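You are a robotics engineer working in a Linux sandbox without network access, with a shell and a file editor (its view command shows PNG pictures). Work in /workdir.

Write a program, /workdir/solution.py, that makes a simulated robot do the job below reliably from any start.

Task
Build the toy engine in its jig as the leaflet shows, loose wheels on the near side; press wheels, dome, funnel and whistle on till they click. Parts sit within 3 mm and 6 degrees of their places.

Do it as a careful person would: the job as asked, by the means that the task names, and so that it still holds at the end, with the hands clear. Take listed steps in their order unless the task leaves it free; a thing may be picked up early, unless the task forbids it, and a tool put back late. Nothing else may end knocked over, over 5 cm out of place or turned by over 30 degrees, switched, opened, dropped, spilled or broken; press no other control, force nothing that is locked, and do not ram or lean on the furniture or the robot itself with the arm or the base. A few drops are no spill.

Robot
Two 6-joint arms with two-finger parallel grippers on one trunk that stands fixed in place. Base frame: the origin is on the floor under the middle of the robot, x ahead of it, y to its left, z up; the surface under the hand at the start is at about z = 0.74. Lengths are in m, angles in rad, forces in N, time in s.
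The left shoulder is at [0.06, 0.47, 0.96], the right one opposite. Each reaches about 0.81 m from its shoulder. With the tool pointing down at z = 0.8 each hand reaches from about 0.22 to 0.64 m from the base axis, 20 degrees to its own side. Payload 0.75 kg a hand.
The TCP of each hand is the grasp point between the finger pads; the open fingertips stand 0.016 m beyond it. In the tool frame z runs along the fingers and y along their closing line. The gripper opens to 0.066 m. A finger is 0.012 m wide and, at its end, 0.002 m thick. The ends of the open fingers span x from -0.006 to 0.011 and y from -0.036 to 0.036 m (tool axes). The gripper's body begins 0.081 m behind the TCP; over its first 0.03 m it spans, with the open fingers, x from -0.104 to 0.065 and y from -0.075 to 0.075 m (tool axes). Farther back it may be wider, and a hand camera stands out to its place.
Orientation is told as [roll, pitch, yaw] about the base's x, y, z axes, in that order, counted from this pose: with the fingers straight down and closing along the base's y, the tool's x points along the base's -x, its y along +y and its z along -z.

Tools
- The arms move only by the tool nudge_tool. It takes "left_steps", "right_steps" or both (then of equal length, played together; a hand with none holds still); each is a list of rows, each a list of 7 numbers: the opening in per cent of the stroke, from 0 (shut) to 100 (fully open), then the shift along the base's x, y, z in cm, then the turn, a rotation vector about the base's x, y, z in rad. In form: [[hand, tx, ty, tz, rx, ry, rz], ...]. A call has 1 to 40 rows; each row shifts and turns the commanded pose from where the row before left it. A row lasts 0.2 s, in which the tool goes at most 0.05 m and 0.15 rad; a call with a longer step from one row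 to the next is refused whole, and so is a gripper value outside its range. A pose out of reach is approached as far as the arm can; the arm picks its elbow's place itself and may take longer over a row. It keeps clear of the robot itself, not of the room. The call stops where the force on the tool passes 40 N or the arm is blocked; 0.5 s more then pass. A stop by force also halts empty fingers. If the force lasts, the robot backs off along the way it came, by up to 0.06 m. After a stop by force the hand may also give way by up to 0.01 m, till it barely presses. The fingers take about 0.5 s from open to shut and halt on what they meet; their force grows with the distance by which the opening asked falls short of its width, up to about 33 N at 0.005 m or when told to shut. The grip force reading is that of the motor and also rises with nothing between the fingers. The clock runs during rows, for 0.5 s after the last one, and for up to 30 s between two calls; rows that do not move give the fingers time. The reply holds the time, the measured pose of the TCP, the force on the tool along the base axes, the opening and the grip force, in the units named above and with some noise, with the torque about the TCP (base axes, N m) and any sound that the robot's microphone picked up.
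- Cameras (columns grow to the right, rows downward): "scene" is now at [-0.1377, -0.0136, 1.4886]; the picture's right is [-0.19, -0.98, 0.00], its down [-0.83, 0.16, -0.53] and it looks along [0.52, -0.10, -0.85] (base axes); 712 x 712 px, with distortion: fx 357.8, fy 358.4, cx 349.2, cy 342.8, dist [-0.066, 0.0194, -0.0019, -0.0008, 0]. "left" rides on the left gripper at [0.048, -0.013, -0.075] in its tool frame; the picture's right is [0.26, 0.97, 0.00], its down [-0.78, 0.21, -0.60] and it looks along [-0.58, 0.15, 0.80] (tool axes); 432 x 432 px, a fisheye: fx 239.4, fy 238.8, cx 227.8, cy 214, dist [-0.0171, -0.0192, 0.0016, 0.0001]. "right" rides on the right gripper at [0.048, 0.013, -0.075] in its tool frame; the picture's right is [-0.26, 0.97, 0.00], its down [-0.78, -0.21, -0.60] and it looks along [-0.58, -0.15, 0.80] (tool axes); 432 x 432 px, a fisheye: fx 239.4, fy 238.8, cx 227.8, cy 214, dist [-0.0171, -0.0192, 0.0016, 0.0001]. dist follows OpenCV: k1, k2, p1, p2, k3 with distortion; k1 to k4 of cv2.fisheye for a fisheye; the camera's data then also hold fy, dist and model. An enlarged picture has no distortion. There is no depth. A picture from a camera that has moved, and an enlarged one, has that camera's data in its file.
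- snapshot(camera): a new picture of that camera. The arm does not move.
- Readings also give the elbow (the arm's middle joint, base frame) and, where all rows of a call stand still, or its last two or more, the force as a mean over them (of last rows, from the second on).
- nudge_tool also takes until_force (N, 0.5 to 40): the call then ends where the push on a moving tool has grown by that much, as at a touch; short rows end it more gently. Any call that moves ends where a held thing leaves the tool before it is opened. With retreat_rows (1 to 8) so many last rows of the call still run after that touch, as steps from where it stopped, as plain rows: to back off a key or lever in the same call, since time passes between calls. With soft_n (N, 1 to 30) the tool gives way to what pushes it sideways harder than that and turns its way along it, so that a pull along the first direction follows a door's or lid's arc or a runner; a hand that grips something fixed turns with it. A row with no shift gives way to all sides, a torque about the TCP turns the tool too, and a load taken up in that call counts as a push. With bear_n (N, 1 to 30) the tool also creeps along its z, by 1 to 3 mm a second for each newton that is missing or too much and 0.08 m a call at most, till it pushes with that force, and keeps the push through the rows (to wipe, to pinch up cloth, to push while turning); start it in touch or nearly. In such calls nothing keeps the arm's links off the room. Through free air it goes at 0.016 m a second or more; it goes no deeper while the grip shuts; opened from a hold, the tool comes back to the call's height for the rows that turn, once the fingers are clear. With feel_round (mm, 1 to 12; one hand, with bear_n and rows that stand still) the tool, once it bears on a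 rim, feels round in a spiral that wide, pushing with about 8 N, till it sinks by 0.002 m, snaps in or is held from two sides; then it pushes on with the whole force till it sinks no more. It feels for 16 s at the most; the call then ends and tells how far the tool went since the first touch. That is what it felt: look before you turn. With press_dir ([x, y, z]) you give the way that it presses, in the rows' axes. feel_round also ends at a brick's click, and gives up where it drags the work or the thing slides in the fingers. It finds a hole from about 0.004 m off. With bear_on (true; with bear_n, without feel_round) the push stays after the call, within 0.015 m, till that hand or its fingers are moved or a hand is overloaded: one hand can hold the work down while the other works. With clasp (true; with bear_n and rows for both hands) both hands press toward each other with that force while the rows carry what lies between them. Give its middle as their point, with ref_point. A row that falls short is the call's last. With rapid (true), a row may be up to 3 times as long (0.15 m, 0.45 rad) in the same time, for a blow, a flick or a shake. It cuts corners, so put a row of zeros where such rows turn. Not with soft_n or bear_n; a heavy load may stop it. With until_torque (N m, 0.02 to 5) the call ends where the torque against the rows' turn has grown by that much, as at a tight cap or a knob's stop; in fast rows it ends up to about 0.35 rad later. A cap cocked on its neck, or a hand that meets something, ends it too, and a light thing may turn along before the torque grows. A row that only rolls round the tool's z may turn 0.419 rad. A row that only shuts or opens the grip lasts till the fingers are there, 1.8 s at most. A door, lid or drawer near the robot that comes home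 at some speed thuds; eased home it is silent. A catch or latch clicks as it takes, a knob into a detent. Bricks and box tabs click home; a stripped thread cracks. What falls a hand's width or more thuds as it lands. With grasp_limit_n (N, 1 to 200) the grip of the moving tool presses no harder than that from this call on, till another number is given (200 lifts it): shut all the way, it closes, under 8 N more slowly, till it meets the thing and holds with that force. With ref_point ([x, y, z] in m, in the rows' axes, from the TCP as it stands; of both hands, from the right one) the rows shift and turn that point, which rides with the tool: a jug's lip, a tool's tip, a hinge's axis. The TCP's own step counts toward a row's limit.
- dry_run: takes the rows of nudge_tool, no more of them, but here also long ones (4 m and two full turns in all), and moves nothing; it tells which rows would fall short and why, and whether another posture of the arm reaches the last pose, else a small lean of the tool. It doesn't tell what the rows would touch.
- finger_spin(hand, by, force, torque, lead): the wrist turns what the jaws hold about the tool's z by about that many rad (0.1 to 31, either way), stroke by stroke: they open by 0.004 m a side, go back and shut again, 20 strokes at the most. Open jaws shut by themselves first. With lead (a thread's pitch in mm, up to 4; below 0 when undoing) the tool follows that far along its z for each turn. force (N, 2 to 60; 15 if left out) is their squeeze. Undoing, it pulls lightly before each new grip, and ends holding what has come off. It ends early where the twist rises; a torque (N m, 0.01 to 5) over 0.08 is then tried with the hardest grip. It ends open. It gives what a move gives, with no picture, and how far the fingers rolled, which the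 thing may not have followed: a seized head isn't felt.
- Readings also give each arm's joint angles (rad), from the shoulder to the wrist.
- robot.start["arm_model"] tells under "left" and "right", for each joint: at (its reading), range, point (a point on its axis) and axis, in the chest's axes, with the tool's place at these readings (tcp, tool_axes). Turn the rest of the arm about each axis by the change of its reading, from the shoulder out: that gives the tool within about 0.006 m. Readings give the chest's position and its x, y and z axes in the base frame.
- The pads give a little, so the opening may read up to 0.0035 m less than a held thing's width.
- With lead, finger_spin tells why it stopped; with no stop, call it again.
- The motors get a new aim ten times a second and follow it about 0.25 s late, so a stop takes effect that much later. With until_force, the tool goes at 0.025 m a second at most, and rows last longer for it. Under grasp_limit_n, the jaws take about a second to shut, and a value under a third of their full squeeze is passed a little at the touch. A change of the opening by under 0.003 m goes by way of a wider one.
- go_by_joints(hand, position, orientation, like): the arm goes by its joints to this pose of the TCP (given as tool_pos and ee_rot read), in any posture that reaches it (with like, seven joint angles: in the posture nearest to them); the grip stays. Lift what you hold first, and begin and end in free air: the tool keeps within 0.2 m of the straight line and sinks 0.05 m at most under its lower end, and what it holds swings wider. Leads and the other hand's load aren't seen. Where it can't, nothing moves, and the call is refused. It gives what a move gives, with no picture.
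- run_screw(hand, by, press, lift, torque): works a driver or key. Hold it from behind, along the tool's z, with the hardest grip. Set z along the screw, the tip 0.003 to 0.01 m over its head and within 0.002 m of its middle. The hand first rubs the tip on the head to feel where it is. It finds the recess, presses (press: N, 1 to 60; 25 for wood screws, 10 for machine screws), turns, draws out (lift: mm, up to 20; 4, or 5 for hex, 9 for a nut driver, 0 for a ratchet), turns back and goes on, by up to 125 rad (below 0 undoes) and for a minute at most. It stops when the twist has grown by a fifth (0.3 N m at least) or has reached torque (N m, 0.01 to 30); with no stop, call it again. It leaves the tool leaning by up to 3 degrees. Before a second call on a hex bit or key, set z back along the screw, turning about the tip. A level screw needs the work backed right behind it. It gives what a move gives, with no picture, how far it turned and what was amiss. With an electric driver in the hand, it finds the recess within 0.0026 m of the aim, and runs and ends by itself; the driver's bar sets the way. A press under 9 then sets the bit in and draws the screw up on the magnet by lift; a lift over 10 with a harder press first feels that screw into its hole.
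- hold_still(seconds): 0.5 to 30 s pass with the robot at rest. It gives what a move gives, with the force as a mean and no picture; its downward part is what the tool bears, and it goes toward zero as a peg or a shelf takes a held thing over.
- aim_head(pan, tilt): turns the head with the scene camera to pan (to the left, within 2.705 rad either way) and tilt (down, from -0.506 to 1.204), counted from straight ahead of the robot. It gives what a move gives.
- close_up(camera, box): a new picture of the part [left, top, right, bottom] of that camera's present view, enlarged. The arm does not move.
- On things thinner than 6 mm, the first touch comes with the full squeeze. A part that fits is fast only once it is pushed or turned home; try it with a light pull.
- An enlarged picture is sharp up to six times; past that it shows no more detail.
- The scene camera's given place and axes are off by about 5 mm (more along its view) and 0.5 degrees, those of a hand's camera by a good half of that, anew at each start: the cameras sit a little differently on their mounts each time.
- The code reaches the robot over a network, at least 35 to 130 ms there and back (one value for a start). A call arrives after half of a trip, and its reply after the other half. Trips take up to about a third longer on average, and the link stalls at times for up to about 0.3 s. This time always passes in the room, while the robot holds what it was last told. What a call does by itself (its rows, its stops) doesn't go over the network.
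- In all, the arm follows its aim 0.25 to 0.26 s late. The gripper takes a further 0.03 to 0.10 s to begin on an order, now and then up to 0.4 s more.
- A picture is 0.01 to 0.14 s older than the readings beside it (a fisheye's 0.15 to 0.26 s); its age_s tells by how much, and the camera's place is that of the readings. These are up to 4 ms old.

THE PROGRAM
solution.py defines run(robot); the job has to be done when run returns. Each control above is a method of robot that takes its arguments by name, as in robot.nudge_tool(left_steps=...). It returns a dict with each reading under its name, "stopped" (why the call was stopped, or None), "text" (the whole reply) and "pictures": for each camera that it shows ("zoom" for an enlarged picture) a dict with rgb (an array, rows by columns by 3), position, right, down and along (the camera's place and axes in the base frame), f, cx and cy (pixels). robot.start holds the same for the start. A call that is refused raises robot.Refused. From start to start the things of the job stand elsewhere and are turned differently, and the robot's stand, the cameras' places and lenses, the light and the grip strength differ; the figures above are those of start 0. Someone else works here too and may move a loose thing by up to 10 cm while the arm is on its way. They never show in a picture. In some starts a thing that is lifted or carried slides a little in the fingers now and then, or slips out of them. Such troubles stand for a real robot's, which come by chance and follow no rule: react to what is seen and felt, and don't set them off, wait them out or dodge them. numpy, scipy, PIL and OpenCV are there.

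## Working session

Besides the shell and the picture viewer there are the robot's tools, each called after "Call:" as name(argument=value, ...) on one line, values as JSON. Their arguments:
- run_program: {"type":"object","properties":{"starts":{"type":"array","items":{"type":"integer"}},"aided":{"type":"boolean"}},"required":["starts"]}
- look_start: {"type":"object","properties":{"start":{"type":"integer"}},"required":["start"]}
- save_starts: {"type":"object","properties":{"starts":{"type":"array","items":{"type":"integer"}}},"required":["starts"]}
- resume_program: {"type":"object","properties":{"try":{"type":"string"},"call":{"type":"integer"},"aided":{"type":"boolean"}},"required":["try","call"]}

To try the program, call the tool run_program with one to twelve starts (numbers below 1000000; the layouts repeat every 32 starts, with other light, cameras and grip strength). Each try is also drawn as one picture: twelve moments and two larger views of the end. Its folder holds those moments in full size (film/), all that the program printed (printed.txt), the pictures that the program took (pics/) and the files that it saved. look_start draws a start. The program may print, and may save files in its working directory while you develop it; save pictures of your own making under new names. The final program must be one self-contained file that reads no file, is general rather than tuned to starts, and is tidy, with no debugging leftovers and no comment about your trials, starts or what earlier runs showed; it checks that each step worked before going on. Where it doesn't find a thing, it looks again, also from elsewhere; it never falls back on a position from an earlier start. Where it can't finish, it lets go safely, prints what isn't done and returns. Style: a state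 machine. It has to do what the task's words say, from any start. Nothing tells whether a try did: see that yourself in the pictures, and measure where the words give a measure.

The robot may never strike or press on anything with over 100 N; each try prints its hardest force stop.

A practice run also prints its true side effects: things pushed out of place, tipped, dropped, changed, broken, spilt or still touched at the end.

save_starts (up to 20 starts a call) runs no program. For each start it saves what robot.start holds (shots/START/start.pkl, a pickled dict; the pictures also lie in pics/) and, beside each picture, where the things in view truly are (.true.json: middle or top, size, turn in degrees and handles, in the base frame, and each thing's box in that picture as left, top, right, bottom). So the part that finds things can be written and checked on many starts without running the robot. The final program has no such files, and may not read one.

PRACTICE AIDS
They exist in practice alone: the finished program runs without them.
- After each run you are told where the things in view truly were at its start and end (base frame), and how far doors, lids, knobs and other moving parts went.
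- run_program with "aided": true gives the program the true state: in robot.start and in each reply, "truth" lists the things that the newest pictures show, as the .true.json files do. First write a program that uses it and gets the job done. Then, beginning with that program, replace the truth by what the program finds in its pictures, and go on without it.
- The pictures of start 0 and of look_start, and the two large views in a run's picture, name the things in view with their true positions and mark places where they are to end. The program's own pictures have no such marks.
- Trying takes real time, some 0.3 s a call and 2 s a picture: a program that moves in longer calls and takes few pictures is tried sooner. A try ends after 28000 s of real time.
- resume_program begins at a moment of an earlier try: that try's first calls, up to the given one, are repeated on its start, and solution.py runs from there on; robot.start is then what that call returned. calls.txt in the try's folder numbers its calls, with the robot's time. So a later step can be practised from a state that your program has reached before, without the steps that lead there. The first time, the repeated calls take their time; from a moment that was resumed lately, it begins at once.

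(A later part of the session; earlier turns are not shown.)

```bash
cd /workdir; cat src/e_arm.py; cat src/f_world.py
```

```text
# ----------------------------------------------------------------------------- arms

SHOULDERS = {"left": np.array([0.06, 0.47, 0.96]), "right": np.array([0.06, -0.47, 0.96])}
UPPER_ARM, CRANK, FOREARM, HAND_LENGTH = 0.30586, 0.1961, 0.2999, 0.1998
JOINT_RANGE = np.array([(-1.75, 1.75), (-1.7, 1.21), (0.2, 3.0), (-2.2, 2.2), (0.13, 2.17), (-3.0, 3.0)]).T
JOINT_SIGNS = {"left": np.array([-1, 1, 1, -1, 1, -1]), "right": np.ones(6)}
COMPLIANCE = np.array([2.9, 2.9, 2.1, 4.0, 4.0, 4.0]) * 1e-3
REVERSAL_DOUBTS = np.array([3.0, 0.7, 1.5, 5.0, 5.0, 5.0]) * 1e-3
DOWN = np.diag([-1.0, 1.0, -1.0])
CAMERA_MOUNTS = {hand: pose((0.0481, -side * 0.0127, -0.0745), rot(Z * -side * 0.2588) @ rot(Y * -0.6395) @ rot(Z * np.pi / 2))
                 for hand, side in zip(HANDS, (1, -1))}


def about_y(angle):
    c, s = np.cos(angle), np.sin(angle)
    return np.array([[c, 0, s], [0, 1, 0], [-s, 0, c]])


def about_z(angle):
    c, s = np.cos(angle), np.sin(angle)
    return np.array([[c, -s, 0], [s, c, 0], [0, 0, 1]])


def links(hand, q):
    """The tool's pose, and a point on each joint's axis with its direction."""
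    waist = about_z(q[0])
    forearm = waist @ about_y(q[1] + q[2])
    rolled = forearm @ about_z(q[3])
    tool = rolled @ about_y(q[4]) @ about_z(q[5])
    shoulder = SHOULDERS[hand]
    elbow = shoulder + waist @ about_y(q[1] + CRANK)[:, 2] * UPPER_ARM
    wrist = elbow + forearm[:, 2] * FOREARM
    return (pose(wrist + tool[:, 2] * HAND_LENGTH, tool), np.array([shoulder, shoulder, elbow, elbow, wrist, wrist]),
            np.array([Z, waist[:, 1], waist[:, 1], forearm[:, 2], rolled[:, 1], tool[:, 2]]))


def forward(hand, q):
    return links(hand, q)[0]


def inverse(hand, tools):
    """The joint angles for tool poses, with the elbow up and the wrist unflipped; NaN out of reach."""
    x, y, z = np.moveaxis(tools[..., :3, 3] - tools[..., :3, 2] * HAND_LENGTH - SHOULDERS[hand], -1, 0)
    cosine = (x * x + y * y + z * z - UPPER_ARM ** 2 - FOREARM ** 2) / (2 * UPPER_ARM * FOREARM)
    waist, bend = np.arctan2(y, x), np.arccos(np.where(np.abs(cosine) < 1, cosine, np.nan))
    lean = np.arctan2(np.hypot(x, y), z) - np.arctan2(FOREARM * np.sin(bend), UPPER_ARM + FOREARM * cosine)
    c, s, cp, sp = np.cos(waist), np.sin(waist), np.cos(lean + bend), np.sin(lean + bend)
    forearm = np.array([[c * cp, s * cp, -sp], [-s, c, 0 * c], [c * sp, s * sp, cp]])
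    m = np.einsum("ij...,...jk->ik...", forearm, tools[..., :3, :3])
    return np.stack([waist, lean - CRANK, bend + CRANK, np.arctan2(m[1, 2], m[0, 2]),
                     np.arccos(m[2, 2].clip(-1, 1)), np.arctan2(m[2, 1], -m[2, 0])], -1)


def jacobian(hand, q, point=(0, 0, 0)):
    """How a point of the tool shifts and turns with each joint."""
    tool, points, axes = links(hand, q)
    return np.c_[np.cross(axes, apply(tool, point) - points), axes].T


def sag_and_friction(hand, q):
    """How far each joint hangs past its aim, and how far it trails its aim when it turns."""
    tool, points, axes = links(hand, q)
    centres = np.array([(points[1] + points[2]) / 2, (points[2] + points[4]) / 2, points[4] + 0.08 * tool[:3, 2]])
    weights = np.array([[0, 0, 0], [7.8, 5.9, 8.8], [0, 5.9, 8.8], [0, 0, 8.8], [0, 0, 8.8], [0, 0, 0]])
    torques = np.einsum("jm,jmk,jk->j", weights, np.cross(centres - points[:, None], -Z), axes)
    return (torques * COMPLIANCE,
            np.array([2.3, 1.2, 4.5, 2.8, 2.5, 3.5]) * 1e-3 + np.abs(torques) * (0, 1.6e-3, 0, 0, 0, 0))


class Calibration:
    """How the hands and their cameras truly lie, as learnt from pictures of the jig and the fingers.

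    The world is the frame in which the jig stands where the head camera put it. The unknowns are
    the robot's place in it and, for each arm, its foot, its joints' offsets and its camera's mount."""

    DOUBTS = np.r_[0.01, 0.01, 0.001, 0.001, 0.001, 0.01,
                   np.tile(np.r_[[0.001] * 6, 0.014, 0.012, 0.014, 0.04, 0.03, 0.03, 0.002, 0.002, 0.0035, [0.004] * 3], 2)]
    NOISE = np.diag([0.25 * MM] * 3 + [0.0012] * 3) ** 2

    def __init__(self, pivot):
        self.pivot, self.sightings, self.mounts = pivot, [], []
        self.errors, self.covariance = np.zeros(len(self.DOUBTS)), np.diag(self.DOUBTS ** 2)

    @staticmethod
    def columns(hand, group):
        first = 6 + 18 * HANDS.index(hand) + 6 * ("foot", "joints", "mount").index(group)
        return slice(first, first + 6)

    def base(self, hand):
        return motion(self.errors[:6] + self.errors[self.columns(hand, "foot")], self.pivot)

    def mount(self, hand):
        return stepped(CAMERA_MOUNTS[hand], self.errors[self.columns(hand, "mount")])

    def tool(self, hand, q):
        return self.base(hand) @ forward(hand, q + self.errors[self.columns(hand, "joints")])

    def joints(self, hand, tools):
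        return inverse(hand, inv(self.base(hand)) @ tools) - self.errors[self.columns(hand, "joints")]

    def camera(self, hand, q):
        """The camera's pose, and how it shifts and turns with each unknown."""
        tool, points, axes = links(hand, q + self.errors[self.columns(hand, "joints")])
        camera, turn = tool @ self.mount(hand), tool[:3, :3]
        slopes = np.zeros((6, len(self.errors)))
        slopes[:, :6] = np.eye(6)
        slopes[:3, 3:6] = np.cross(np.eye(3), camera[:3, 3] - self.pivot).T
        slopes[:, self.columns(hand, "foot")] = slopes[:, :6]
        slopes[:, self.columns(hand, "joints")] = np.c_[np.cross(axes, camera[:3, 3] - points), axes].T
        slopes[:, self.columns(hand, "mount")] = np.kron(np.eye(2), turn)
        return self.base(hand) @ camera, slopes

    def camera_doubt(self, hand, q):
        slopes = self.camera(hand, q)[1]
        return slopes @ self.covariance @ slopes.T + self.NOISE

    def add_sighting(self, hand, q, camera, covariance):
        self.sightings.append((hand, q, camera, np.linalg.inv(covariance + self.NOISE)))
        self.solve()

    def add_mount(self, hand, mount, covariance):
        self.mounts.append((hand, mount, np.linalg.inv(covariance + self.NOISE * 2)))
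        self.solve()

    def solve(self):
        """Least squares over all that was seen; what disagrees with the rest counts for less."""
        for attempt in range(3):
            rows = []
            for hand, q, seen, trust in self.sightings:
                camera, slopes = self.camera(hand, q)
                rows.append((slopes, difference(seen, camera), trust))
            for hand, seen, trust in self.mounts:
                rows.append((np.eye(len(self.errors))[self.columns(hand, "mount")], difference(seen, self.mount(hand)), trust))
            information = np.diag(self.DOUBTS ** -2.0)
            pull = -information @ self.errors
            for slopes, miss, trust in rows:
                extra = slopes @ self.covariance @ slopes.T
                weight = 1 / (1 + miss @ np.linalg.solve(np.linalg.inv(trust) + extra, miss) / 30)
                information = information + weight * slopes.T @ trust @ slopes
                pull = pull + weight * slopes.T @ trust @ miss
            self.errors = self.errors + np.linalg.solve(information, pull)
        self.covariance = np.linalg.inv(information)


class Trouble(Exception):
    """A step did not work."""


class Link:
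    """The robot, with its latest readings and the sounds heard since they were last asked for."""

    def __init__(self, robot):
        self.robot, self.readings, self.sounds = robot, dict(robot.start), []

    def call(self, control, **arguments):
        try:
            reply = getattr(self.robot, control)(**arguments)
        except self.robot.Refused as refusal:
            raise Trouble(f"{control} was refused: {refusal}") from refusal
        self.readings.update(reply)
        self.sounds += [line for line in reply["text"].splitlines() if line.startswith("heard")]
        return reply

    def clicked(self):
        sounds, self.sounds = self.sounds, []
        return any(word in sound for sound in sounds for word in ("snap", "click"))


def tolerance(x, y, z, turn):
    """Tolerances from millimetres along the axes and an angle about each."""
    return np.array([x * MM, y * MM, z * MM, turn, turn, turn])


class Arm:
    """Moves one hand along true poses in the world, making up for its joints' sag and friction.

    goal is where the joints are being steered to, and aim is what the motors are told for that."""

    def __init__(self, link, hand, calibration):
        self.link, self.hand, self.calibration = link, hand, calibration
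        self.opening, self.sides = FULL_GAP, np.zeros(6)
        self.read()
        self.anchor()

    def read(self):
        """Takes the joints' angles from their own coarse readings and from the finer pose of the tool."""
        readings = self.link.readings
        angles = np.array(readings[self.hand + "_joint angles"])[[0, 1, 3, 4, 5, 6]] * JOINT_SIGNS[self.hand]
        roll, pitch, yaw = readings[self.hand + "_ee_rot"]
        tool = pose(readings[self.hand + "_tool_pos"], about_z(yaw) @ about_y(pitch) @ rot(X * roll) @ DOWN)
        weights = np.repeat([6.0, 0.5], 3)
        rows = np.r_[jacobian(self.hand, angles) * weights[:, None], np.eye(6)]
        miss = np.r_[difference(tool, forward(self.hand, angles)) * weights, np.zeros(6)]
        self.q = angles + np.linalg.lstsq(rows, miss, rcond=None)[0]
        self.gap = readings[self.hand + "_finger_gap"]

    def anchor(self):
        """Infers the motors' aim from where the joints have come to rest in free air."""
        sag, friction = sag_and_friction(self.hand, self.q)
        self.goal, self.aim = self.q, self.q - sag + self.sides * friction

    @property
    def tool(self):
        return self.calibration.tool(self.hand, self.q)

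    def reach(self, tools):
        """The joint angles for tool poses; NaN where they are out of range."""
        q = self.calibration.joints(self.hand, tools)
        return np.where(((q > JOINT_RANGE[0]) & (q < JOINT_RANGE[1])).all(-1, keepdims=True), q, np.nan)

    def follow(self, path, **options):
        """Goes through the joint angles of a path, a row each."""
        if not np.isfinite(path).all():
            raise Trouble(f"a pose is out of the {self.hand} arm's reach")
        rows = []
        for q in path:
            turning = ((q - self.goal) * self.sides > 0) | (np.abs(q - self.goal) > 0.001)
            self.sides, self.goal = np.where(turning, np.sign(q - self.goal), self.sides), np.where(turning, q, self.goal)
            sag, friction = sag_and_friction(self.hand, self.goal)
            before, self.aim = self.aim, self.goal - sag + self.sides * friction
            step = difference(forward(self.hand, self.aim), forward(self.hand, before))
            rows.append([100 * float(np.clip(self.opening / FULL_GAP, 0, 1))] + (step * (100, 100, 100, 1, 1, 1)).tolist())
        for first_row in range(0, len(rows), 40):
            reply = self.link.call("nudge_tool", **{self.hand + "_steps": rows[first_row:first_row + 40]}, **options)
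            self.read()
            if reply["stopped"]:
                self.sides = np.zeros(6)
                self.anchor()
                raise Trouble(f"the {self.hand} arm was stopped: {reply['stopped']}")

    def swing(self, goal):
        """Moves through free air, straight through the joints' angles, easing in and out."""
        self.anchor()
        path = np.linspace(self.q, goal, 17)
        poses = [forward(self.hand, q) for q in path]
        steps = np.array([difference(b, a) for a, b in zip(poses, poses[1:])])
        rows = np.r_[0, np.cumsum(np.linalg.norm(steps / np.repeat([0.032, 0.11], 3), axis=1))]
        marks = np.r_[0.4, np.arange(1.2, rows[-1] - 1.0, 1.0), rows[-1] - np.array([1.0, 0.4, 0.1, 0])]
        marks = np.unique(marks.clip(min(0.1, rows[-1]), rows[-1]))
        self.follow(np.stack([np.interp(marks, rows, column) for column in path.T], 1))

    def glide(self, target, stride=0.015):
        """Takes the tool straight to a pose through free air, easing in at the end."""
        self.anchor()
        step = difference(target, self.tool)
        count = int(np.ceil(max(norm(step[:3]) / stride, norm(step[3:]) / 0.08, 1e-6)))
        shares = np.arange(1, count + 1) / count if count < 3 else np.r_[np.arange(1, count), count - 0.3, count] / count
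        self.follow(self.calibration.joints(self.hand, np.array([stepped(self.tool, step * share) for share in shares])), soft_n=30)

    def shift(self, vector, stride=0.015):
        self.glide(shifted(self.tool, vector), stride)

    def miss(self, target, point):
        """How far a point of the tool has to shift, and the tool to turn, to get to the target."""
        return difference(target @ pose(point), self.tool @ pose(point))

    def steer(self, miss, point, tolerances, onward=np.zeros(3)):
        """Takes away a miss while going onward. A joint that has to turn back for the miss is used the least."""
        slopes = jacobian(self.hand, self.q, point)
        stride, scaled, doubts = np.linalg.solve(slopes, np.r_[onward, 0, 0, 0]), slopes / tolerances[:, None], np.full(6, 0.008)
        for _ in range(2):
            step = stride + np.linalg.solve(scaled.T @ scaled + np.diag(doubts ** -2.0), scaled.T @ (miss / tolerances))
            doubts = np.where((step * self.sides < 0) & (np.abs(stride) < 0.002), REVERSAL_DOUBTS, 0.008)
        self.follow(np.linspace(self.goal, self.goal + step, 2 + int(norm(onward) / 0.005))[1:], soft_n=30)

    def lag(self, point):
        """How far a point of the tool is from where it is being steered to."""
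        return self.miss(self.calibration.tool(self.hand, self.goal), point)[:3]

    def settle(self, target, tolerances, point=np.zeros(3), tries=6):
        """Corrects the tool's pose till each part of its miss is within the tolerances."""
        for _ in range(tries):
            miss = self.miss(target, point)
            excess = np.abs(miss / tolerances).max()
            if excess < 1:
                return
            if norm(self.lag(point)) > 8 * MM:
                raise Trouble(f"something holds the {self.hand} hand up")
            self.steer(miss, point, tolerances * 0.5 / max(1, excess / 2))

    def advance(self, target, point, way, end, stride, patience, gain=0.7):
        """Goes along a way till the target is no farther than end. Tells whether nothing held the tool up.

        It steers back to the line by a share of its miss; while something slows the tool, just its goal is kept on the line.
        It gives up once the tool has fallen behind by patience, which presses with about a newton a millimetre."""
        behind, miss, lag = 0.0, self.miss(target, point), self.lag(point)
        while (left := miss[:3] @ way) > end + 0.4 * MM:
            onward, aside = min(stride, max(left - end, 1 * MM)), miss if behind < 1 * MM else np.r_[miss[:3] - lag, 0, 0, 0]
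            self.steer((aside - np.r_[way * (aside[:3] @ way), 0, 0, 0]) * gain, point, tolerance(0.3, 0.3, 0.3, 0.004), way * onward)
            miss, lag = self.miss(target, point), self.lag(point)
            lost = onward - (left - miss[:3] @ way)
            behind = behind + lost if lost > 0.3 * onward else 0.0
            if behind > (patience if lag @ way > 0.7 * patience else 3 * patience) or norm(np.cross(lag, way)) > 7 * MM:
                return False
        return True

    def bear(self, force, point):
        """Loads the joints so that a point of the tool presses with a force on what it rests against."""
        goal = self.q + COMPLIANCE * (jacobian(self.hand, self.q, point)[:3].T @ force)
        self.follow(np.linspace(self.goal, goal, 4)[1:], soft_n=30)

    def rub(self, point, stroke):
        """Slides a point of the tool to and fro while it bears on a rim. Tells whether it has sunk in."""
        level = apply(self.tool, point)[2]
        self.bear(-Z * 3.5, point)
        for side in [1] * 3 + [-1] * 6 + [1] * 7:
            self.steer(np.zeros(6), point, tolerance(1, 1, 1, 0.01), stroke * side)
            if apply(self.tool, point)[2] < level - 1.3 * MM:
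                self.relax()
                return True
        return False

    def relax(self):
        self.bear(np.zeros(3), np.zeros(3))

    def set_gap(self, opening, grip=200):
        self.opening = opening
        self.follow([self.goal] * 4, grasp_limit_n=grip)


# ----------------------------------------------------------------------------- the table

class Thing:
    """One part, where it is believed to be.

    On the engine it has the step that put it there, and it is home once it has clicked or is known to be right down.
    An axle is astray once it has been pushed back in its slot. A part that is doubted does not count as found."""

    def __init__(self, kind, place, step=None):
        self.kind, self.pose, self.step, self.relays, self.presses = kind, place, step, 0, 0
        self.home = self.astray = self.doubted = False

    @property
    def bodies(self):
        return self.kind.bodies(self.pose)

    @property
    def middle(self):
        return apply(self.pose, self.kind.middle)

    @property
    def upright(self):
        return (abs(self.pose[2, 2]) if self.kind.flips else self.pose[2, 2]) > 0.95

    @property
    def propped(self):
        """Whether it lies as it only can when it leans on something."""
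        ups = (self.pose @ self.kind.symmetries)[:, 2, :3]
        return max((ups @ rest[2, :3]).max() for rest in self.kind.rests) < (0.99 if self.kind.round else 0.998)

    def doubt(self, shift, height, turn):
        """Its likely motions on the table; one that leans may also tilt."""
        tilt = turn * self.propped
        return spread_of((shift, shift, max(height, 0.01 * tilt)), (tilt, tilt, 0 if self.kind.round and self.upright and not tilt else turn))


class World:
    """The jig, the leaflet and the parts that have been found. Ghosts are finds that a closer look has not borne out."""

    def __init__(self):
        self.jig, self.leaflet, self.things, self.ghosts = None, None, [], []

    def fixtures(self):
        leaflet = [] if self.leaflet is None else [Body(LEAFLET, self.leaflet, "white")]
        return [Body(STAND, np.eye(4), "black")] + leaflet

    def engine(self, without=None):
        return [Body(JIG, self.jig, "wood")] + [body for thing in self.things if thing.step and thing is not without
                                                for body in thing.bodies]

    def engine_before(self, step):
        """The engine as it will stand when a step's turn has come."""
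        return [Body(JIG, self.jig, "wood")] + [body for done in STEPS[:STEPS.index(step)] for body in done.kind.bodies(self.jig @ done.place)]

    def part_of(self, step):
        return next((thing for thing in self.things if thing.step is step), None)

    def in_line(self, kind, step):
        """The part of a kind that is on the engine in line with a step's place."""
        return first(thing for thing in self.things if thing.kind is kind and thing.step and thing.step.y == step.y)

    @property
    def next_step(self):
        return next(filter(self.lacks, STEPS), None)

    def lacks(self, step):
        return self.part_of(step) is None

    def loose_things(self):
        return [thing for thing in self.things if not thing.step]

    def unsecured(self):
        """The parts on the engine that are not home yet, axles last."""
        return sorted((thing for thing in self.things if thing.step and not thing.home), key=lambda thing: (thing.kind is AXLE, abs(thing.step.y)))

    def loose(self, without=None):
        return [body for thing in self.loose_things() if thing is not without for body in thing.bodies]

    def bodies(self, without=None):
        return self.fixtures() + self.engine(without) + self.loose(without)

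    def missing(self):
        """The kinds of the parts that have not been found, one entry a part."""
        return list((Counter(step.kind for step in STEPS) - Counter(thing.kind for thing in self.things if not thing.doubted)).elements())

    def surplus(self, kind):
        return sum(thing.kind is kind for thing in self.things) > sum(step.kind is kind for step in STEPS)

    def believes(self, thing):
        """Whether a find is within the arms' reach, and not where the like of it has proved false twice."""
        return (min(norm((thing.middle - shoulder)[:2]) for shoulder in SHOULDERS.values()) < 0.775
                and sum(ghost.kind is thing.kind and norm(ghost.middle - thing.middle) < 0.015 for ghost in self.ghosts) < 2)

    def mat_points(self):
        return self.jig[:3, 3] + np.mgrid[-0.2:0.2:0.008, -0.55:0.55:0.008, 0:1].reshape(3, -1).T


class Ground:
    """Views from one eye, laid flat on a stretch of the table, in which parts are found by their colours."""

    STEP = 1.5 * MM

    def __init__(self, views, low, high, known):
        self.views, self.eye, self.low = views, views[0].eye, np.asarray(low, float)
        rows, columns = np.mgrid[low[0]:high[0]:self.STEP, low[1]:high[1]:self.STEP]
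        grid = np.stack([rows, columns, np.full(rows.shape, TABLE)], -1)
        self.open = np.zeros(rows.shape, np.uint8)
        self.chances = {colour: np.zeros(rows.shape, np.float32) for colour in COLOURS[1:]}
        for view in views:
            pixels = view.project(grid)
            fresh = view.shows(pixels, 2) & (self.open == 0)
            self.open[fresh] = 1
            for colour, chance in self.chances.items():
                chance[fresh] = sample(view.chance(colour), pixels[fresh])
        self.guesses = {}
        self.cover(known)

    def cells(self, points):
        """The column and row on which the eye sees each point."""
        drop = np.maximum(self.eye[2] - points[:, 2:], 0.01)
        return ((self.eye + (points - self.eye) * (self.eye[2] - TABLE) / drop)[:, :2] - self.low)[:, ::-1] / self.STEP

    def paint(self, canvas, body, value, origin=(0, 0)):
        for corners in body.shape.corners:
            outline = cv2.convexHull(((self.cells(apply(body.pose, corners)) - origin) * 8).round().astype(np.int32))
            cv2.fillConvexPoly(canvas, outline, value, shift=3)

    def cover(self, bodies):
        """Leaves out what these bodies hide."""
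        hidden = np.zeros_like(self.open)
        for body in bodies:
            self.paint(hidden, body, 1)
        self.open &= 1 - cv2.dilate(hidden, np.ones((3, 3), np.uint8))

    def hidden(self, thing):
        """Whether most of a part would not show."""
        mask = np.zeros_like(self.open)
        for body in thing.bodies:
            self.paint(mask, body, 1)
        return (mask & self.open).sum() <= 0.5 * mask.sum()

    def patches(self, colour):
        mask = cv2.morphologyEx((self.chances[colour] > 0.5) * self.open, cv2.MORPH_OPEN, np.ones((3, 3), np.uint8))
        return [tuple(stats) for stats in cv2.connectedComponentsWithStats(mask)[2][1:] if 35 < stats[4] < 30000]

    def fit(self, kind, place, patch):
        """Slides the part's silhouette over a patch. Gives the area explained, its share of the whole, and the pose."""
        cells = self.cells(apply(place, kind.corners))
        origin = np.floor(cells.min(0)) - 4
        labels = np.zeros((np.ceil(cells.max(0)) + 5 - origin).astype(int)[::-1], np.uint8)
        for label, body in enumerate(kind.bodies(place), 1):
            self.paint(labels, body, label, origin)
        around = cv2.dilate(labels, np.ones((7, 7), np.uint8)).astype(bool) & (labels == 0)
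        margin = np.maximum(np.array(labels.shape[::-1]) - patch[2:4], 0) + 5
        corner, size = np.array(patch[:2]) - margin, np.array(patch[2:4]) + 2 * margin

        def window(image):
            return cv2.warpAffine(image, np.c_[np.eye(2), -corner], tuple(map(int, size)), flags=cv2.INTER_NEAREST)

        def slide(image, template):
            return cv2.matchTemplate(image, template.astype(np.float32), cv2.TM_CCORR)

        seen = window(self.open).astype(np.float32)
        gain = -slide(seen * window(self.chances[kind.colour]), around)
        for label, (_, colour) in enumerate(kind.pieces, 1):
            gain += slide(seen * (1.7 * window(self.chances[colour]) - 0.7), labels == label)
        _, best, _, at = cv2.minMaxLoc(gain)
        share = best / max(slide(seen, labels > 0)[at[::-1]], 0.5 * np.count_nonzero(labels))
        nearer = 1 - kind.height / 2 / (self.eye[2] - TABLE)
        return best, share, shifted(place, np.r_[(corner + at - origin)[::-1] * self.STEP * nearer, 0])

    def guess(self, kind, patch, fallen):
        """The best fit to a patch for each way that the part can lie, the best first; standing is likelier."""
        if (kind, patch, fallen) not in self.guesses:
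            centre = np.r_[self.low + (np.array(patch[:2]) + np.array(patch[2:4]) / 2)[::-1] * self.STEP, TABLE]
            centre[:2] += (self.eye - centre)[:2] * kind.height / 2 / (self.eye[2] - TABLE)
            count = 6 if kind is CAB else 30 if kind is PLATE else 12
            upright, fits = [0] if kind.round else np.arange(count) * 2 * np.pi / kind.turns / count, []
            for k, lie in enumerate(kind.lies if fallen else kind.lies[:1]):
                places = [pose(centre, rot(Z * yaw)) @ lie for yaw in (np.arange(24) * np.pi / 12 if k else upright)]
                area, share, place = self.fit(kind, max((self.fit(kind, place, patch) for place in places), key=lambda fit: fit[0])[2], patch)
                fits.append((area * (0.9 if k else 1), share, place))
            self.guesses[kind, patch, fallen] = sorted(fits, key=lambda fit: -fit[0])
        return self.guesses[kind, patch, fallen]

    def match(self, thing, hiders):
        views = [view for view in self.views if view.shows(view.project(thing.middle), -20)]
        return Match(views or self.views, thing.bodies, hiders, thing.middle, thing.doubt(3 * MM, 0, 0.1))

    def confirms(self, thing, hiders):
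        """Whether a part still lies where it was."""
        match = self.match(thing, hiders)
        return match.score > 0.62 and np.abs(match.amounts).max() < 2.5

    def find(self, kinds, hiders, fallen, believes):
        """The parts of these kinds that show, best explained first, each confirmed by its edges."""
        kinds, found, refused = list(kinds), [], set()
        while True:
            guesses = [(*self.guess(kind, patch, fallen)[0][:2], kind, patch) for kind in dict.fromkeys(kinds)
                       for patch in self.patches(kind.colour) if (kind, patch) not in refused]
            guesses = [guess for guess in guesses if guess[1] > 0.3]
            if not guesses:
                return found
            most, _, kind, patch = max(guesses, key=lambda guess: guess[0] * guess[1])
            things = [Thing(kind, place) for area, _, place in self.guess(kind, patch, fallen) if area > 0.6 * most]
            matches = [(self.match(thing, hiders + [body for other in found for body in other.bodies]), thing) for thing in things]
            match, thing = max(matches, key=lambda pair: pair[0].score + 0.06 * pair[1].upright - 0.06 * pair[1].propped)
            if match.score < 0.62 or not believes(thing):
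                refused.add((kind, patch))
                continue
            thing.pose = match.motion @ thing.pose
            found.append(thing)
            kinds.remove(kind)
            self.cover(thing.bodies)
```

```bash
cd /workdir; cp -r src tmp/src_053; cat src/h_eyes.py; cat src/c_parts.py
```

```text
# ----------------------------------------------------------------------------- seeing

class Bore:
    """A wheel seen so closely that it hides everything but what shows through its hole."""

    colour, margin = "wood", 0.0

    def __init__(self, place):
        self.pose = place

    def hides(self, eye, points, skin=0):
        eye, points = apply(inv(self.pose), eye), apply(inv(self.pose), points)
        crossings = [eye + (points - eye) * ((depth - eye[2]) / (points - eye)[:, 2:]).clip(0, 1) for depth in (0.7 * MM, 11.3 * MM)]
        return np.linalg.norm(np.array(crossings)[..., :2], axis=-1).max(0) > 4.15 * MM


class Eyes:
    """Keeps the world up to date with the head camera and the hands' cameras."""

    def __init__(self, link, world):
        self.link, self.world, self.mats = link, world, {hand: [] for hand in HANDS}

    def head_view(self):
        view = View(self.link.call("snapshot", camera="scene")["pictures"]["scene"])
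        view.balance(self.world.mat_points())
        return view

    def enlarged(self, camera, whole, point, radius):
        """A camera's enlarged view of a ball about a point."""
        half = np.clip(whole.focal[0] * radius / norm(point - whole.eye), 36, whole.size.min() / 2)
        u, v = whole.project(point).clip(half, whole.size - half)
        box = [int(u - half), int(v - half), int(u + half), int(v + half)]
        view = View(self.link.call("close_up", camera=camera, box=box)["pictures"]["zoom"])
        view.pose, view.mat, view.fingers = whole.pose @ inv(whole.given) @ view.pose, whole.mat, whole.fingers
        if camera == "scene":
            view.balance(self.world.mat_points(), whole.mat)
        return view

    def find_jig(self):
        """Finds the jig where the head looks, and the leaflet behind it. Tells whether the jig was there."""
        world, ahead = self.world, 0.7 * self.link.readings["head pan, tilt"][0]
        world.jig = pose((0.48, ahead, TABLE))
        whole = self.head_view()
        for offset in (0, 0.08, -0.08, 0.18, -0.18):
            world.jig = pose((0.48, ahead + offset, TABLE))
            world.jig = Match([whole], world.engine(), [], world.jig[:3, 3], spread_of((0.05, 0.05, 0), (0, 0, 0.03))).motion @ world.jig
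            close = self.enlarged("scene", whole, world.jig[:3, 3] + Z * 0.05, 0.19)
            match = Match([close], world.engine(), [], world.jig[:3, 3], spread_of((0.005, 0.005, 0), (0, 0, 0.02)))
            if match.score > 0.6:
                world.jig = match.motion @ world.jig
                break
        else:
            return False
        guesses = [shifted(world.jig, np.array([x, y, 0])) for x in (0.2, 0.3) for y in (-0.07, 0.07)]
        matches = [(Match([whole], [Body(LEAFLET, guess, "white")], world.engine(), guess[:3, 3],
                          spread_of((0.04, 0.04, 0), (0, 0, 0.15))), guess) for guess in guesses]
        match, guess = max(matches, key=lambda pair: pair[0].score)
        world.leaflet = match.motion @ guess
        return True

    def survey(self, fallen):
        """Checks each loose part with the head camera, and looks for those that are not where they were."""
        world, whole, jig = self.world, self.head_view(), self.world.jig[:3, 3]
        doubtful = self.review(whole) if fallen else []
        views = [self.enlarged("scene", whole, np.array([x, jig[1] + y, TABLE]), radius)
                 for x, radius in ((0.63, 0.25), (0.36, 0.26)) for y in (0, 0.38, -0.38)]
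        ground = Ground(views, jig[:2] - (0.245, 0.62), jig[:2] + (0.37, 0.62), world.fixtures() + world.engine())
        unseen = [thing for thing in world.loose_things() if ground.hidden(thing)]
        gone = [thing for thing in world.loose_things() if thing not in unseen and not ground.confirms(thing, world.bodies(thing))]
        world.things = [thing for thing in world.things if thing not in gone + unseen]
        ground.cover(world.loose())
        for thing in ground.find(world.missing() + [thing.kind for thing in doubtful], world.bodies(), fallen, world.believes):
            thing.relays = max([other.relays for other in gone if other.kind is thing.kind], default=0)
            if not any(other.kind is thing.kind and norm(other.middle - thing.middle) < 0.025 for other in unseen):
                world.things.append(thing)
        for thing in doubtful:
            if world.surplus(thing.kind):
                world.things.remove(thing)
        for thing in unseen:
            if thing.kind in world.missing() and all(norm(thing.middle - other.middle) > 0.02 for other in world.things):
                world.things.append(thing)

    def engine_view(self, whole):
        """The head camera's enlarged view of the engine, laid onto the jig."""
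        world = self.world
        view = self.enlarged("scene", whole, world.jig[:3, 3] + Z * 0.07, 0.15)
        match = Match([view], world.engine()[:1], world.engine()[1:] + world.loose(), world.jig[:3, 3] + Z * 0.04, spread_of(4 * MM, 0.008))
        if match.score > 0.5:
            view.pose = inv(match.motion) @ view.pose
        return view

    def review(self, whole):
        """Drops the parts that are not home and no longer show on the engine. Gives the others, least clearly seen first."""
        world, view = self.world, self.engine_view(whole)
        scores = {thing: self.sight_seated(view, thing) for thing in world.unsecured()
                  if not (thing.kind is AXLE and world.in_line(WHEEL, thing.step))}
        world.things = [thing for thing in world.things if scores.get(thing, 1)]
        return sorted(filter(scores.get, scores), key=scores.get)

    def sight_lost(self, step):
        """Sees whether a part that is nowhere on the table has fallen into its place."""
        thing = Thing(step.kind, self.world.jig @ step.place, step)
        if self.sight_seated(self.engine_view(self.head_view()), thing):
            self.world.things.append(thing)

    def hand_view(self, arm):
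        self.link.call("hold_still", seconds=0.5)
        arm.read()
        view = View(self.link.call("snapshot", camera=arm.hand)["pictures"][arm.hand])
        view.ride(arm)
        if len(self.mats[arm.hand]) < 7:
            view.balance(self.world.mat_points())
            self.mats[arm.hand].append(view.mat)
        view.balance(self.world.mat_points(), np.median(self.mats[arm.hand], 0))
        return view

    def sight_engine(self, arm, view, without=None):
        """Matches the engine and learns from it. Gives the motion from where it is believed to be to where it is seen."""
        doubt = 2 * arm.calibration.camera_doubt(arm.hand, arm.q) + np.diag(np.repeat([0.8 * MM, 0.003], 3) ** 2)
        match = Match([view], self.world.engine(without), view.fingers + self.world.loose() + (without.bodies if without else []),
                      view.eye, np.linalg.cholesky(doubt))
        if match.score < 0.55 or match.count < 40:
            return None
        seen = inv(match.motion) @ view.pose
        arm.calibration.add_sighting(arm.hand, arm.q, seen, match.covariance)
        view.ride(arm)
        return view.pose @ inv(seen)

    @staticmethod
    def sight_fingers(arm, view):
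        """Learns the camera's mount from how it sees the fingers."""
        view.pose = arm.calibration.mount(arm.hand)
        match = Match([view], finger_bodies(np.eye(4), arm.gap), [], view.eye, spread_of(3 * MM, 0.005))
        if match.score > 0.6:
            arm.calibration.add_mount(arm.hand, inv(match.motion) @ view.pose, match.covariance)

    def locate(self, view, thing, spread, least=0.62, farthest=np.inf):
        """Matches a part where it is believed to be. Tells how well it shows there; zero if it does not."""
        match = Match([view], thing.bodies, view.fingers + self.world.bodies(thing), thing.middle, spread)
        if match.score < least or match.count < 12 or np.abs(match.amounts).max() > farthest:
            return 0.0
        thing.pose = match.motion @ thing.pose
        return match.score

    def sight_seated(self, view, thing):
        """Matches a part on the engine, in its place or short of it. Tells how well it shows."""
        if thing.kind is AXLE:
            return self.sight_axle(view, thing, 0.55 if view.fisheye else 0.68)
        place, entry = self.world.jig @ thing.step.place, self.world.jig[:3, :3] @ thing.step.entry
        spreads = [(2, 0.6, 0.8)] if thing.kind is WHEEL else [(1.3, 0.8, 1.5), (1.3, 0.8, 7)]
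        seen = first(self.locate(view, thing, spread_of(np.array(spread) * MM, 0), 0.6, farthest=3.5) for spread in spreads)
        thing.pose = shifted(thing.pose, np.cross(entry, np.cross(entry, thing.middle - apply(place, thing.kind.middle))))
        return seen or 0.0

    def locate_loose(self, arm, view, thing, shift, turn):
        height = np.sqrt(arm.calibration.camera_doubt(arm.hand, arm.q)[2, 2] + (0.5 * MM) ** 2)
        return self.locate(view, thing, thing.doubt(shift, height, turn))

    def search(self, view, point, radius, kinds, fallen, without=None):
        """The parts of some kinds that a hand's view shows about a point, beside those that are known."""
        known = view.fingers + self.world.bodies(without)
        return Ground([view], point[:2] - radius, point[:2] + radius, known).find(kinds, known, fallen, self.world.believes)

    def sight_held(self, view, load):
        """Matches the part in the fingers, as it was taken or as it has slid since. Tells whether it was there."""
        tool, kind = load.arm.tool, load.thing.kind
        place = tool @ inv(load.taken)

        def match(slide, swing, tilt):
            spread = np.kron(np.eye(2), tool[:3, :3]) @ spread_of((slide, 0.4 * MM, slide), (tilt, swing, tilt))
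            if kind is AXLE:
                spread[:3] -= 0.9 * np.outer(place[:3, 2], place[:3, 2]) @ spread[:3]
            return Match([view], kind.bodies(place), view.fingers + self.world.bodies(load.thing),
                         apply(tool, (PAD_MIDDLE, 0, FINGERTIP - 3 * MM)), spread, plain=kind is AXLE)

        least, steady = 0.45 if kind is AXLE else 0.6, match(0.5 * MM, 0.008, 0.005)
        slid = max((match(*sizes) for sizes in ((1.5 * MM, 0.03, 0.015), (5 * MM, 0.2, 0.02))),
                   key=lambda option: option.score) if steady.score < 0.85 else steady
        best = slid if slid.score > (steady.score + 0.15 if steady.score > least else least + 0.05) else steady
        if best.score > (least if kind is AXLE or best is not steady else 0.8):
            load.hold = inv(best.motion @ place) @ tool
            load.taken = load.taken if best is steady else load.hold
        return best.score > least

    def sight_axle(self, view, axle, least):
        """Matches an axle's shaft in its slot, where it tips over the chassis' far edge. Tells how well it shows."""
        motions = np.array([[0.6 * MM, 0, 0, 0, 0, 0], [0.7 * MM, 0, 0, 0, 0.045, 0], [0, 0.4 * MM, 0, 0, 0, 0],
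                            [0, 0, 0, 0, 0, 0.01], [0, 0, 0.2 * MM, 0, 0, 0]]).T
        match = Match([view], axle.bodies[1:], view.fingers + self.world.bodies(axle),
                      apply(self.world.jig, (0.02, axle.step.y, 0.028)), np.kron(np.eye(2), self.world.jig[:3, :3]) @ motions, plain=True)
        if match.score < least:
            return 0.0
        axle.pose = match.motion @ axle.pose
        return match.score

    def sight_through_wheel(self, load, axle, doubts):
        """Matches the held wheel's hole and the axle's end that shows in it. Tells whether that end was there."""
        view = self.enlarged(load.arm.hand, self.hand_view(load.arm), apply(load.place, WHEEL.middle), 0.013)
        hole = Match([view], [Body(WHEEL_FACE, load.place, "red")], [], load.place[:3, 3], spread_of(0.6 * MM, 0), plain=True)
        if hole.score > 0.5:
            load.hold = inv(hole.motion @ load.place) @ load.arm.tool
        x, y, depth = apply(inv(load.place) @ axle.pose, Z * AXLE.height)
        place = shifted(axle.pose, load.place[:3, :3] @ (-x, -y, 0) * (depth > 0))
        end = Match([view], AXLE.bodies(place)[1:], [Bore(load.place)], apply(place, Z * AXLE.height),
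                    np.kron(np.eye(2), self.world.jig[:3, :3]) @ spread_of(np.array(doubts) * MM, 0), plain=True)
        if end.score > 0.4:
            axle.pose = end.motion @ place
        return end.score > 0.4


# ----------------------------------------------------------------------------- the engine's parts

TABLE = 0.74
SLOTS = (52, 0, -52)
AXLE_HEIGHT = 33


def jig_shape():
    """The jig with the chassis in it. The engine runs along y, with the tall peg at the plus end."""
    outline = [(-119, 22), (119, 22), (119, 38), (102, 38), (102, 58)]
    for y in SLOTS:
        outline += [(y + 8, 58), (y + 8, 39), (y + 5.5, 39), (y + 5.5, 28),
                    (y - 5.5, 28), (y - 5.5, 39), (y - 8, 39), (y - 8, 58)]
    shape = Shape().prism(outline + [(-102, 58), (-102, 38), (-119, 38)], (-20, 20), solid=False)
    shape.slab((-20, 20), (-119, 119), (0, 22)).box((-20, 20), (-119, 119), (22, 28))
    for lower, upper in (((-119, -57.5), (-102, -60)), ((-46.5, -5.5), (-44, -8)),
                         ((5.5, 46.5), (8, 44)), ((57.5, 119), (60, 102))):
        shape.box((-20, 20), lower, (27, 38)).box((-20, 20), upper, (37, 58))
    for y, top in ((78, 154), (26, 97.6), (-26, 122.2), (-78, 122.2)):
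        shape.lathe([(5, 57), (5, top - 2.2), (3.5, top)], (0, y))
    for end in (1, -1):
        shape.lathe([(3.9, 37), (3.9, 51), (2.6, 53)], (0, end * 110.5))
        shape.slab((-30.1, 30.1), sorted((end * 120, end * 150)), (0, 31)).mark(circle(2.9, 31.3, (0, end * 135.3)), Z)
        for side in (1, -1):
            shape.slab(sorted((side * 21, side * 30.1)), sorted((end * 95, end * 119)), (0, 31))
    return shape


def drum_shape(length, holes):
    """A lying cylinder, flat at the top and the bottom."""
    angles = np.linspace(-1, 1, 9) * np.arcsin(22 / 25)
    side = 25 * np.c_[np.cos(angles), np.sin(angles)]
    return Shape().prism(np.r_[side, -side] + (0, 22), (-length / 2, length / 2)).holes(5.5, holes, 0, 44)


def cab_shape():
    shape = Shape().slab((-26, 26), (-26, 26), (0, 66), corner=2).holes(5.5, [(0, 0)], 0, 66)
    window = circle(11.2, 26, (0, 46.5))[:, [2, 0, 1]]
    for quarter in range(4):
        turn = rot(Z * quarter * np.pi / 2)
        shape.mark(window @ turn.T, turn @ X)
    return shape


def wheel_shape():
    return Shape().lathe([(20, 0), (22, 2), (22, 10), (20, 12)])


WHEEL_FACE = Shape().holes(9.5, [(0, 0)], 0, 12).holes(5.2, [(0, 0)], 0, 12)


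class Grip:
    """Where the pads can close on a part, in mm: on a point that the fingertips pass by depth.

    A band of two heights in place of the point's z lets the fingertips go down to the band's far end."""

    def __init__(self, point, closing, width, depth, cost=0.0):
        self.across, self.band = np.array(point[:2]) * MM, np.atleast_1d(point[2]) * MM
        self.closing, self.width, self.depth, self.cost = closing, width * MM, depth * MM, cost

    def point(self, lean):
        below = self.depth * abs(np.cos(lean)) + 5.5 * MM * abs(np.sin(lean))
        if len(self.band) == 1 or abs(np.cos(lean)) < 0.3:
            return np.r_[self.across, self.band.mean()]
        return np.r_[self.across, self.band[0] + below if np.cos(lean) > 0 else self.band[1] - below]


class Kind:
    """A kind of part, as it stands upright on the origin.

    turns: in how many turns about z it looks the same (0 for round parts); flips: whether also upside down.
    sides: the directions that can point down once it has fallen over; props: more of them if it leans on something."""

    def __init__(self, name, pieces, turns, flips, grips, sides, props=()):
        self.name, self.pieces, self.round, self.flips, self.grips = name, pieces, turns == 0, flips, grips
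        self.colour = pieces[0][1]
        self.corners = np.concatenate([corners for shape, _ in pieces for corners in shape.corners])
        self.height = self.corners[:, 2].max()
        self.middle = Z * self.height / 2
        self.turns = turns or 24
        self.symmetries = np.array([pose(rotation=rot(Z * 2 * np.pi * k / self.turns)) for k in range(self.turns)])
        if flips:
            self.symmetries = np.r_[self.symmetries, self.symmetries @ pose(Z * self.height, rot(X * np.pi))]
        self.lies = [self.resting(pose(rotation=rot(turn_between(unit(side + 1e-6 * X), -Z)))) for side in (-Z, *sides, *props)]
        self.rests = self.lies[:1 + len(sides)]

    def resting(self, place):
        """The same turn, with the middle above the origin and the lowest point on it."""
        return shifted(place, -np.r_[apply(place, self.middle)[:2], apply(place, self.corners)[:, 2].min()])

    def bodies(self, place):
        return [Body(shape, place, colour) for shape, colour in self.pieces]


AXLE = Kind("axle", [(wheel_shape(), "red"),
                     (Shape().lathe([(5, 11), (5, 54), (4, 54.01), (4, 65), (3, 66)], pieces=[(0, 1), (2, 4)]), "wood")],
            0, False, [Grip((0, 0, 65), Y, 8, 4), Grip((0, 0, 40), Y, 10, 5)], [X + 0.32 * Z], [X - 0.3 * Z, X - Z, X - 2.5 * Z])
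WHEEL = Kind("wheel", [(wheel_shape().holes(9.5, [(0, 0)], 0, 12).holes(5, [(0, 0)], 0, 12), "red")],
             0, False, [Grip((0, 0, (2.5, 9.5)), Y, 44, 4)], [X], [X - 0.6 * Z, X - 2.5 * Z])
KEEPER = Kind("keeper", [(Shape().slab((-7.4, 7.4), (-19.8, 19.8), (0, 18.8), corner=0.6, bevel=0.6), "walnut")], 2, True,
              [Grip((0, 0, (11, 19)), Y, 39.6, 2), Grip((0, 0, 10), Y, 39.6, 3), Grip((0, 0, 10), X, 14.8, 3)]
              + [Grip((0, y, (11, 19)), X, 14.8, 2, abs(y) / 40) for y in (0, 12, -12)], [X, Y])
BEAM = Kind("buffer beam", [(Shape().slab((-8, 8), (-29, 29), (0, 19.6), corner=1.5).holes(4.4, [(0, 0)], 0, 19.6), "yellow")], 2, True,
            [Grip((0, 0, 10), Y, 58, 3)] + [Grip((0, y, 10), X, 16, 2, abs(y) / 25) for y in (0, 26, -26)], [X, Y])
PLATE = Kind("footplate", [(Shape().slab((-120, 120), (-29, 29), (0, 10), corner=3)
                            .holes(5.5, [(x, 0) for x in (-78, -26, 26, 78)], 0, 10), "walnut")], 2, True,
             [Grip((x, 0, (2, 8)), Y, 58, 3, (x / 40) ** 2) for x in (0, 20, -20, 40, -40, 65, -65, 95, -95)], [Y])
BOILER = Kind("boiler", [(drum_shape(102, [(-26, 0), (26, 0)]), "green")], 2, True,
              [Grip((x, 0, 22), Y, 50, 8, (x / 45) ** 2) for x in (0, 20, -20, 38, -38)], [X, Y])
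SMOKEBOX = Kind("smokebox", [(drum_shape(52, [(0, 0)]), "black")], 2, True, [Grip((0, 0, 22), Y, 50, 8), Grip((0, 0, 26), X, 52, 3)], [X, Y])
CAB = Kind("cab", [(cab_shape(), "blue")], 4, False, [Grip((0, 0, z), Y, 52, 3) for z in (33, 52)], [X, Z])
ROOF = Kind("roof", [(Shape().lathe([(29, 0), (29, 6), (12, 10)]).holes(5.5, [(0, 0)], 0, 10), "white")],
            0, False, [Grip((0, 0, (1.6, 7)), Y, 58, 3)], [X, Z])
WHISTLE = Kind("whistle", [(Shape().lathe([(9.8, 0), (9.8, 13), (5, 15), (5, 19), (7.5, 21), (7.5, 22), (3, 27)],
                                          pieces=[(0, 2), (3, 6)]), "red")],
               0, False, [Grip((0, 0, (2.5, 12)), Y, 19.6, 4)], [X])
DOME = Kind("dome", [(Shape().lathe([(14, 0), (14, 12), (13.2, 15.5), (11.6, 18.7), (9.2, 21.4), (5, 23.4), (1, 24)]), "yellow")],
            0, False, [Grip((0, 0, (2.5, 13)), Y, 28, 4)], [X, Z])
FUNNEL = Kind("funnel", [(Shape().lathe([(11.5, 0), (11.2, 11), (10, 24), (16.8, 38), (16.8, 42)], pieces=[(0, 2), (2, 4)]), "black")],
              0, False, [Grip((0, 0, 39), Y, 33.6, 5), Grip((0, 0, (3, 14)), Y, 23, 4)], [X - 0.14 * Z, Z])
CAPS = (DOME, FUNNEL, WHISTLE)


class Step:
    """One part's place in the jig's frame, in mm, with its turn in quarters.

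    catches: how far from that place it meets a peg or a rim on its way in. It keeps aside
    by so much on that way, and it is let go short of its place."""

    def __init__(self, kind, position, turn, catches, aside=0 * X, short=0):
        self.kind, self.place, self.aside = kind, pose(np.array(position) * MM, rot(turn * np.pi / 2)), aside * MM
        self.catches, self.short, self.entry = np.array(catches) * MM, short * MM, -X if kind is WHEEL else Z
        self.y = self.place[1, 3]

    def __str__(self):
        return f"the {self.kind.name} at {self.y / MM:+.0f} mm"


STEPS = ([Step(AXLE, (32, y, AXLE_HEIGHT), -Y, [47, 11], aside=2.5 * X) for y in SLOTS]
         + [Step(WHEEL, (-22, y, AXLE_HEIGHT), -Y, [12]) for y in sorted(SLOTS, key=abs)]
         + [Step(KEEPER, (0, y, 39), Z, [19], short=9.5) for y in SLOTS]
         + [Step(BEAM, (0, y, 38), Z, [20, 15], aside=0.8 * np.sign(y) * Y) for y in (110.5, -110.5)]
         + [Step(PLATE, (0, 0, 58), Z, [96, 64.2, 39.6]), Step(BOILER, (0, 0, 68), Z, [54.2, 29.6]),
            Step(SMOKEBOX, (0, -78, 68), Z, [54.2, 44]), Step(CAB, (0, 78, 68), Z, [86, 44]), Step(ROOF, (0, 78, 134), Z, [20]),
            Step(DOME, (0, -26, 112), Z, [10.2]), Step(FUNNEL, (0, -78, 112), Z, [10.2]), Step(WHISTLE, (0, 78, 144), Z, [10])])


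def last_step(kind):
    return [step for step in STEPS if step.kind is kind][-1]


JIG = jig_shape()
LEAFLET = Shape().loft([np.array([(lean, -210, z), (back, -210, z), (back, 210, z), (lean, 210, z)])
                        for lean, back, z in ((0, 170, 0), (160, 170, 255))])
APRON = Shape().box((-160, 60), (-110, 110), (0, 30))
STAND = Shape().box((-400, 185), (-700, 700), (740, 840))


# ----------------------------------------------------------------------------- the hand's shape

FULL_GAP = 0.066
PAD_MIDDLE, FINGERTIP = 3.4 * MM, 15.5 * MM
PADS = np.array([PAD_MIDDLE, 0, FINGERTIP])


def finger_shape(side):
    """One finger, with the end of its pad at y = 0. The pads lean together toward the tips."""
    levels = [(-74, -22, 18, 8, 31), (-50, -27, 29, 6.5, 30), (-30, -18.7, 17.4, 4.84, 22.2), (15.5, -1.6, 8.5, 0, 1.45)]
    rings = [np.array([(x0, side * y0, z), (x1, side * y0, z), (x1, side * y1, z), (x0, side * y1, z)])[::side]
             for z, x0, x1, y0, y1 in levels]
    shape = Shape().loft(rings[2:])
    shape.keep_edges(shape.ends[:, :, 2].max(1) > 0)
    return shape.solid(rings[1:3]).solid(rings[:2])


def palm_shape():
    """The rail, the two camera housings and the wrist."""
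    shape = Shape().box((-24, 22), (-75, 75), (-103, -73)).box((20, 66), (-25, 25), (-94, -72))
    shape.solid([(x, y, z) for y in (-23, 23) for x, z in ((-20, -100), (-63, -112), (-103, -95), (-113, -118), (-74, -138), (-20, -138))])
    return shape.box((-24, 24), (-34, 34), (-230, -100))


FINGERS = {side: finger_shape(side) for side in (1, -1)}
PALM = palm_shape()


def finger_bodies(tool, gap):
    return [Body(shape, tool @ pose(Y * side * gap / 2), "black", margin=0.9 * MM) for side, shape in FINGERS.items()]
```

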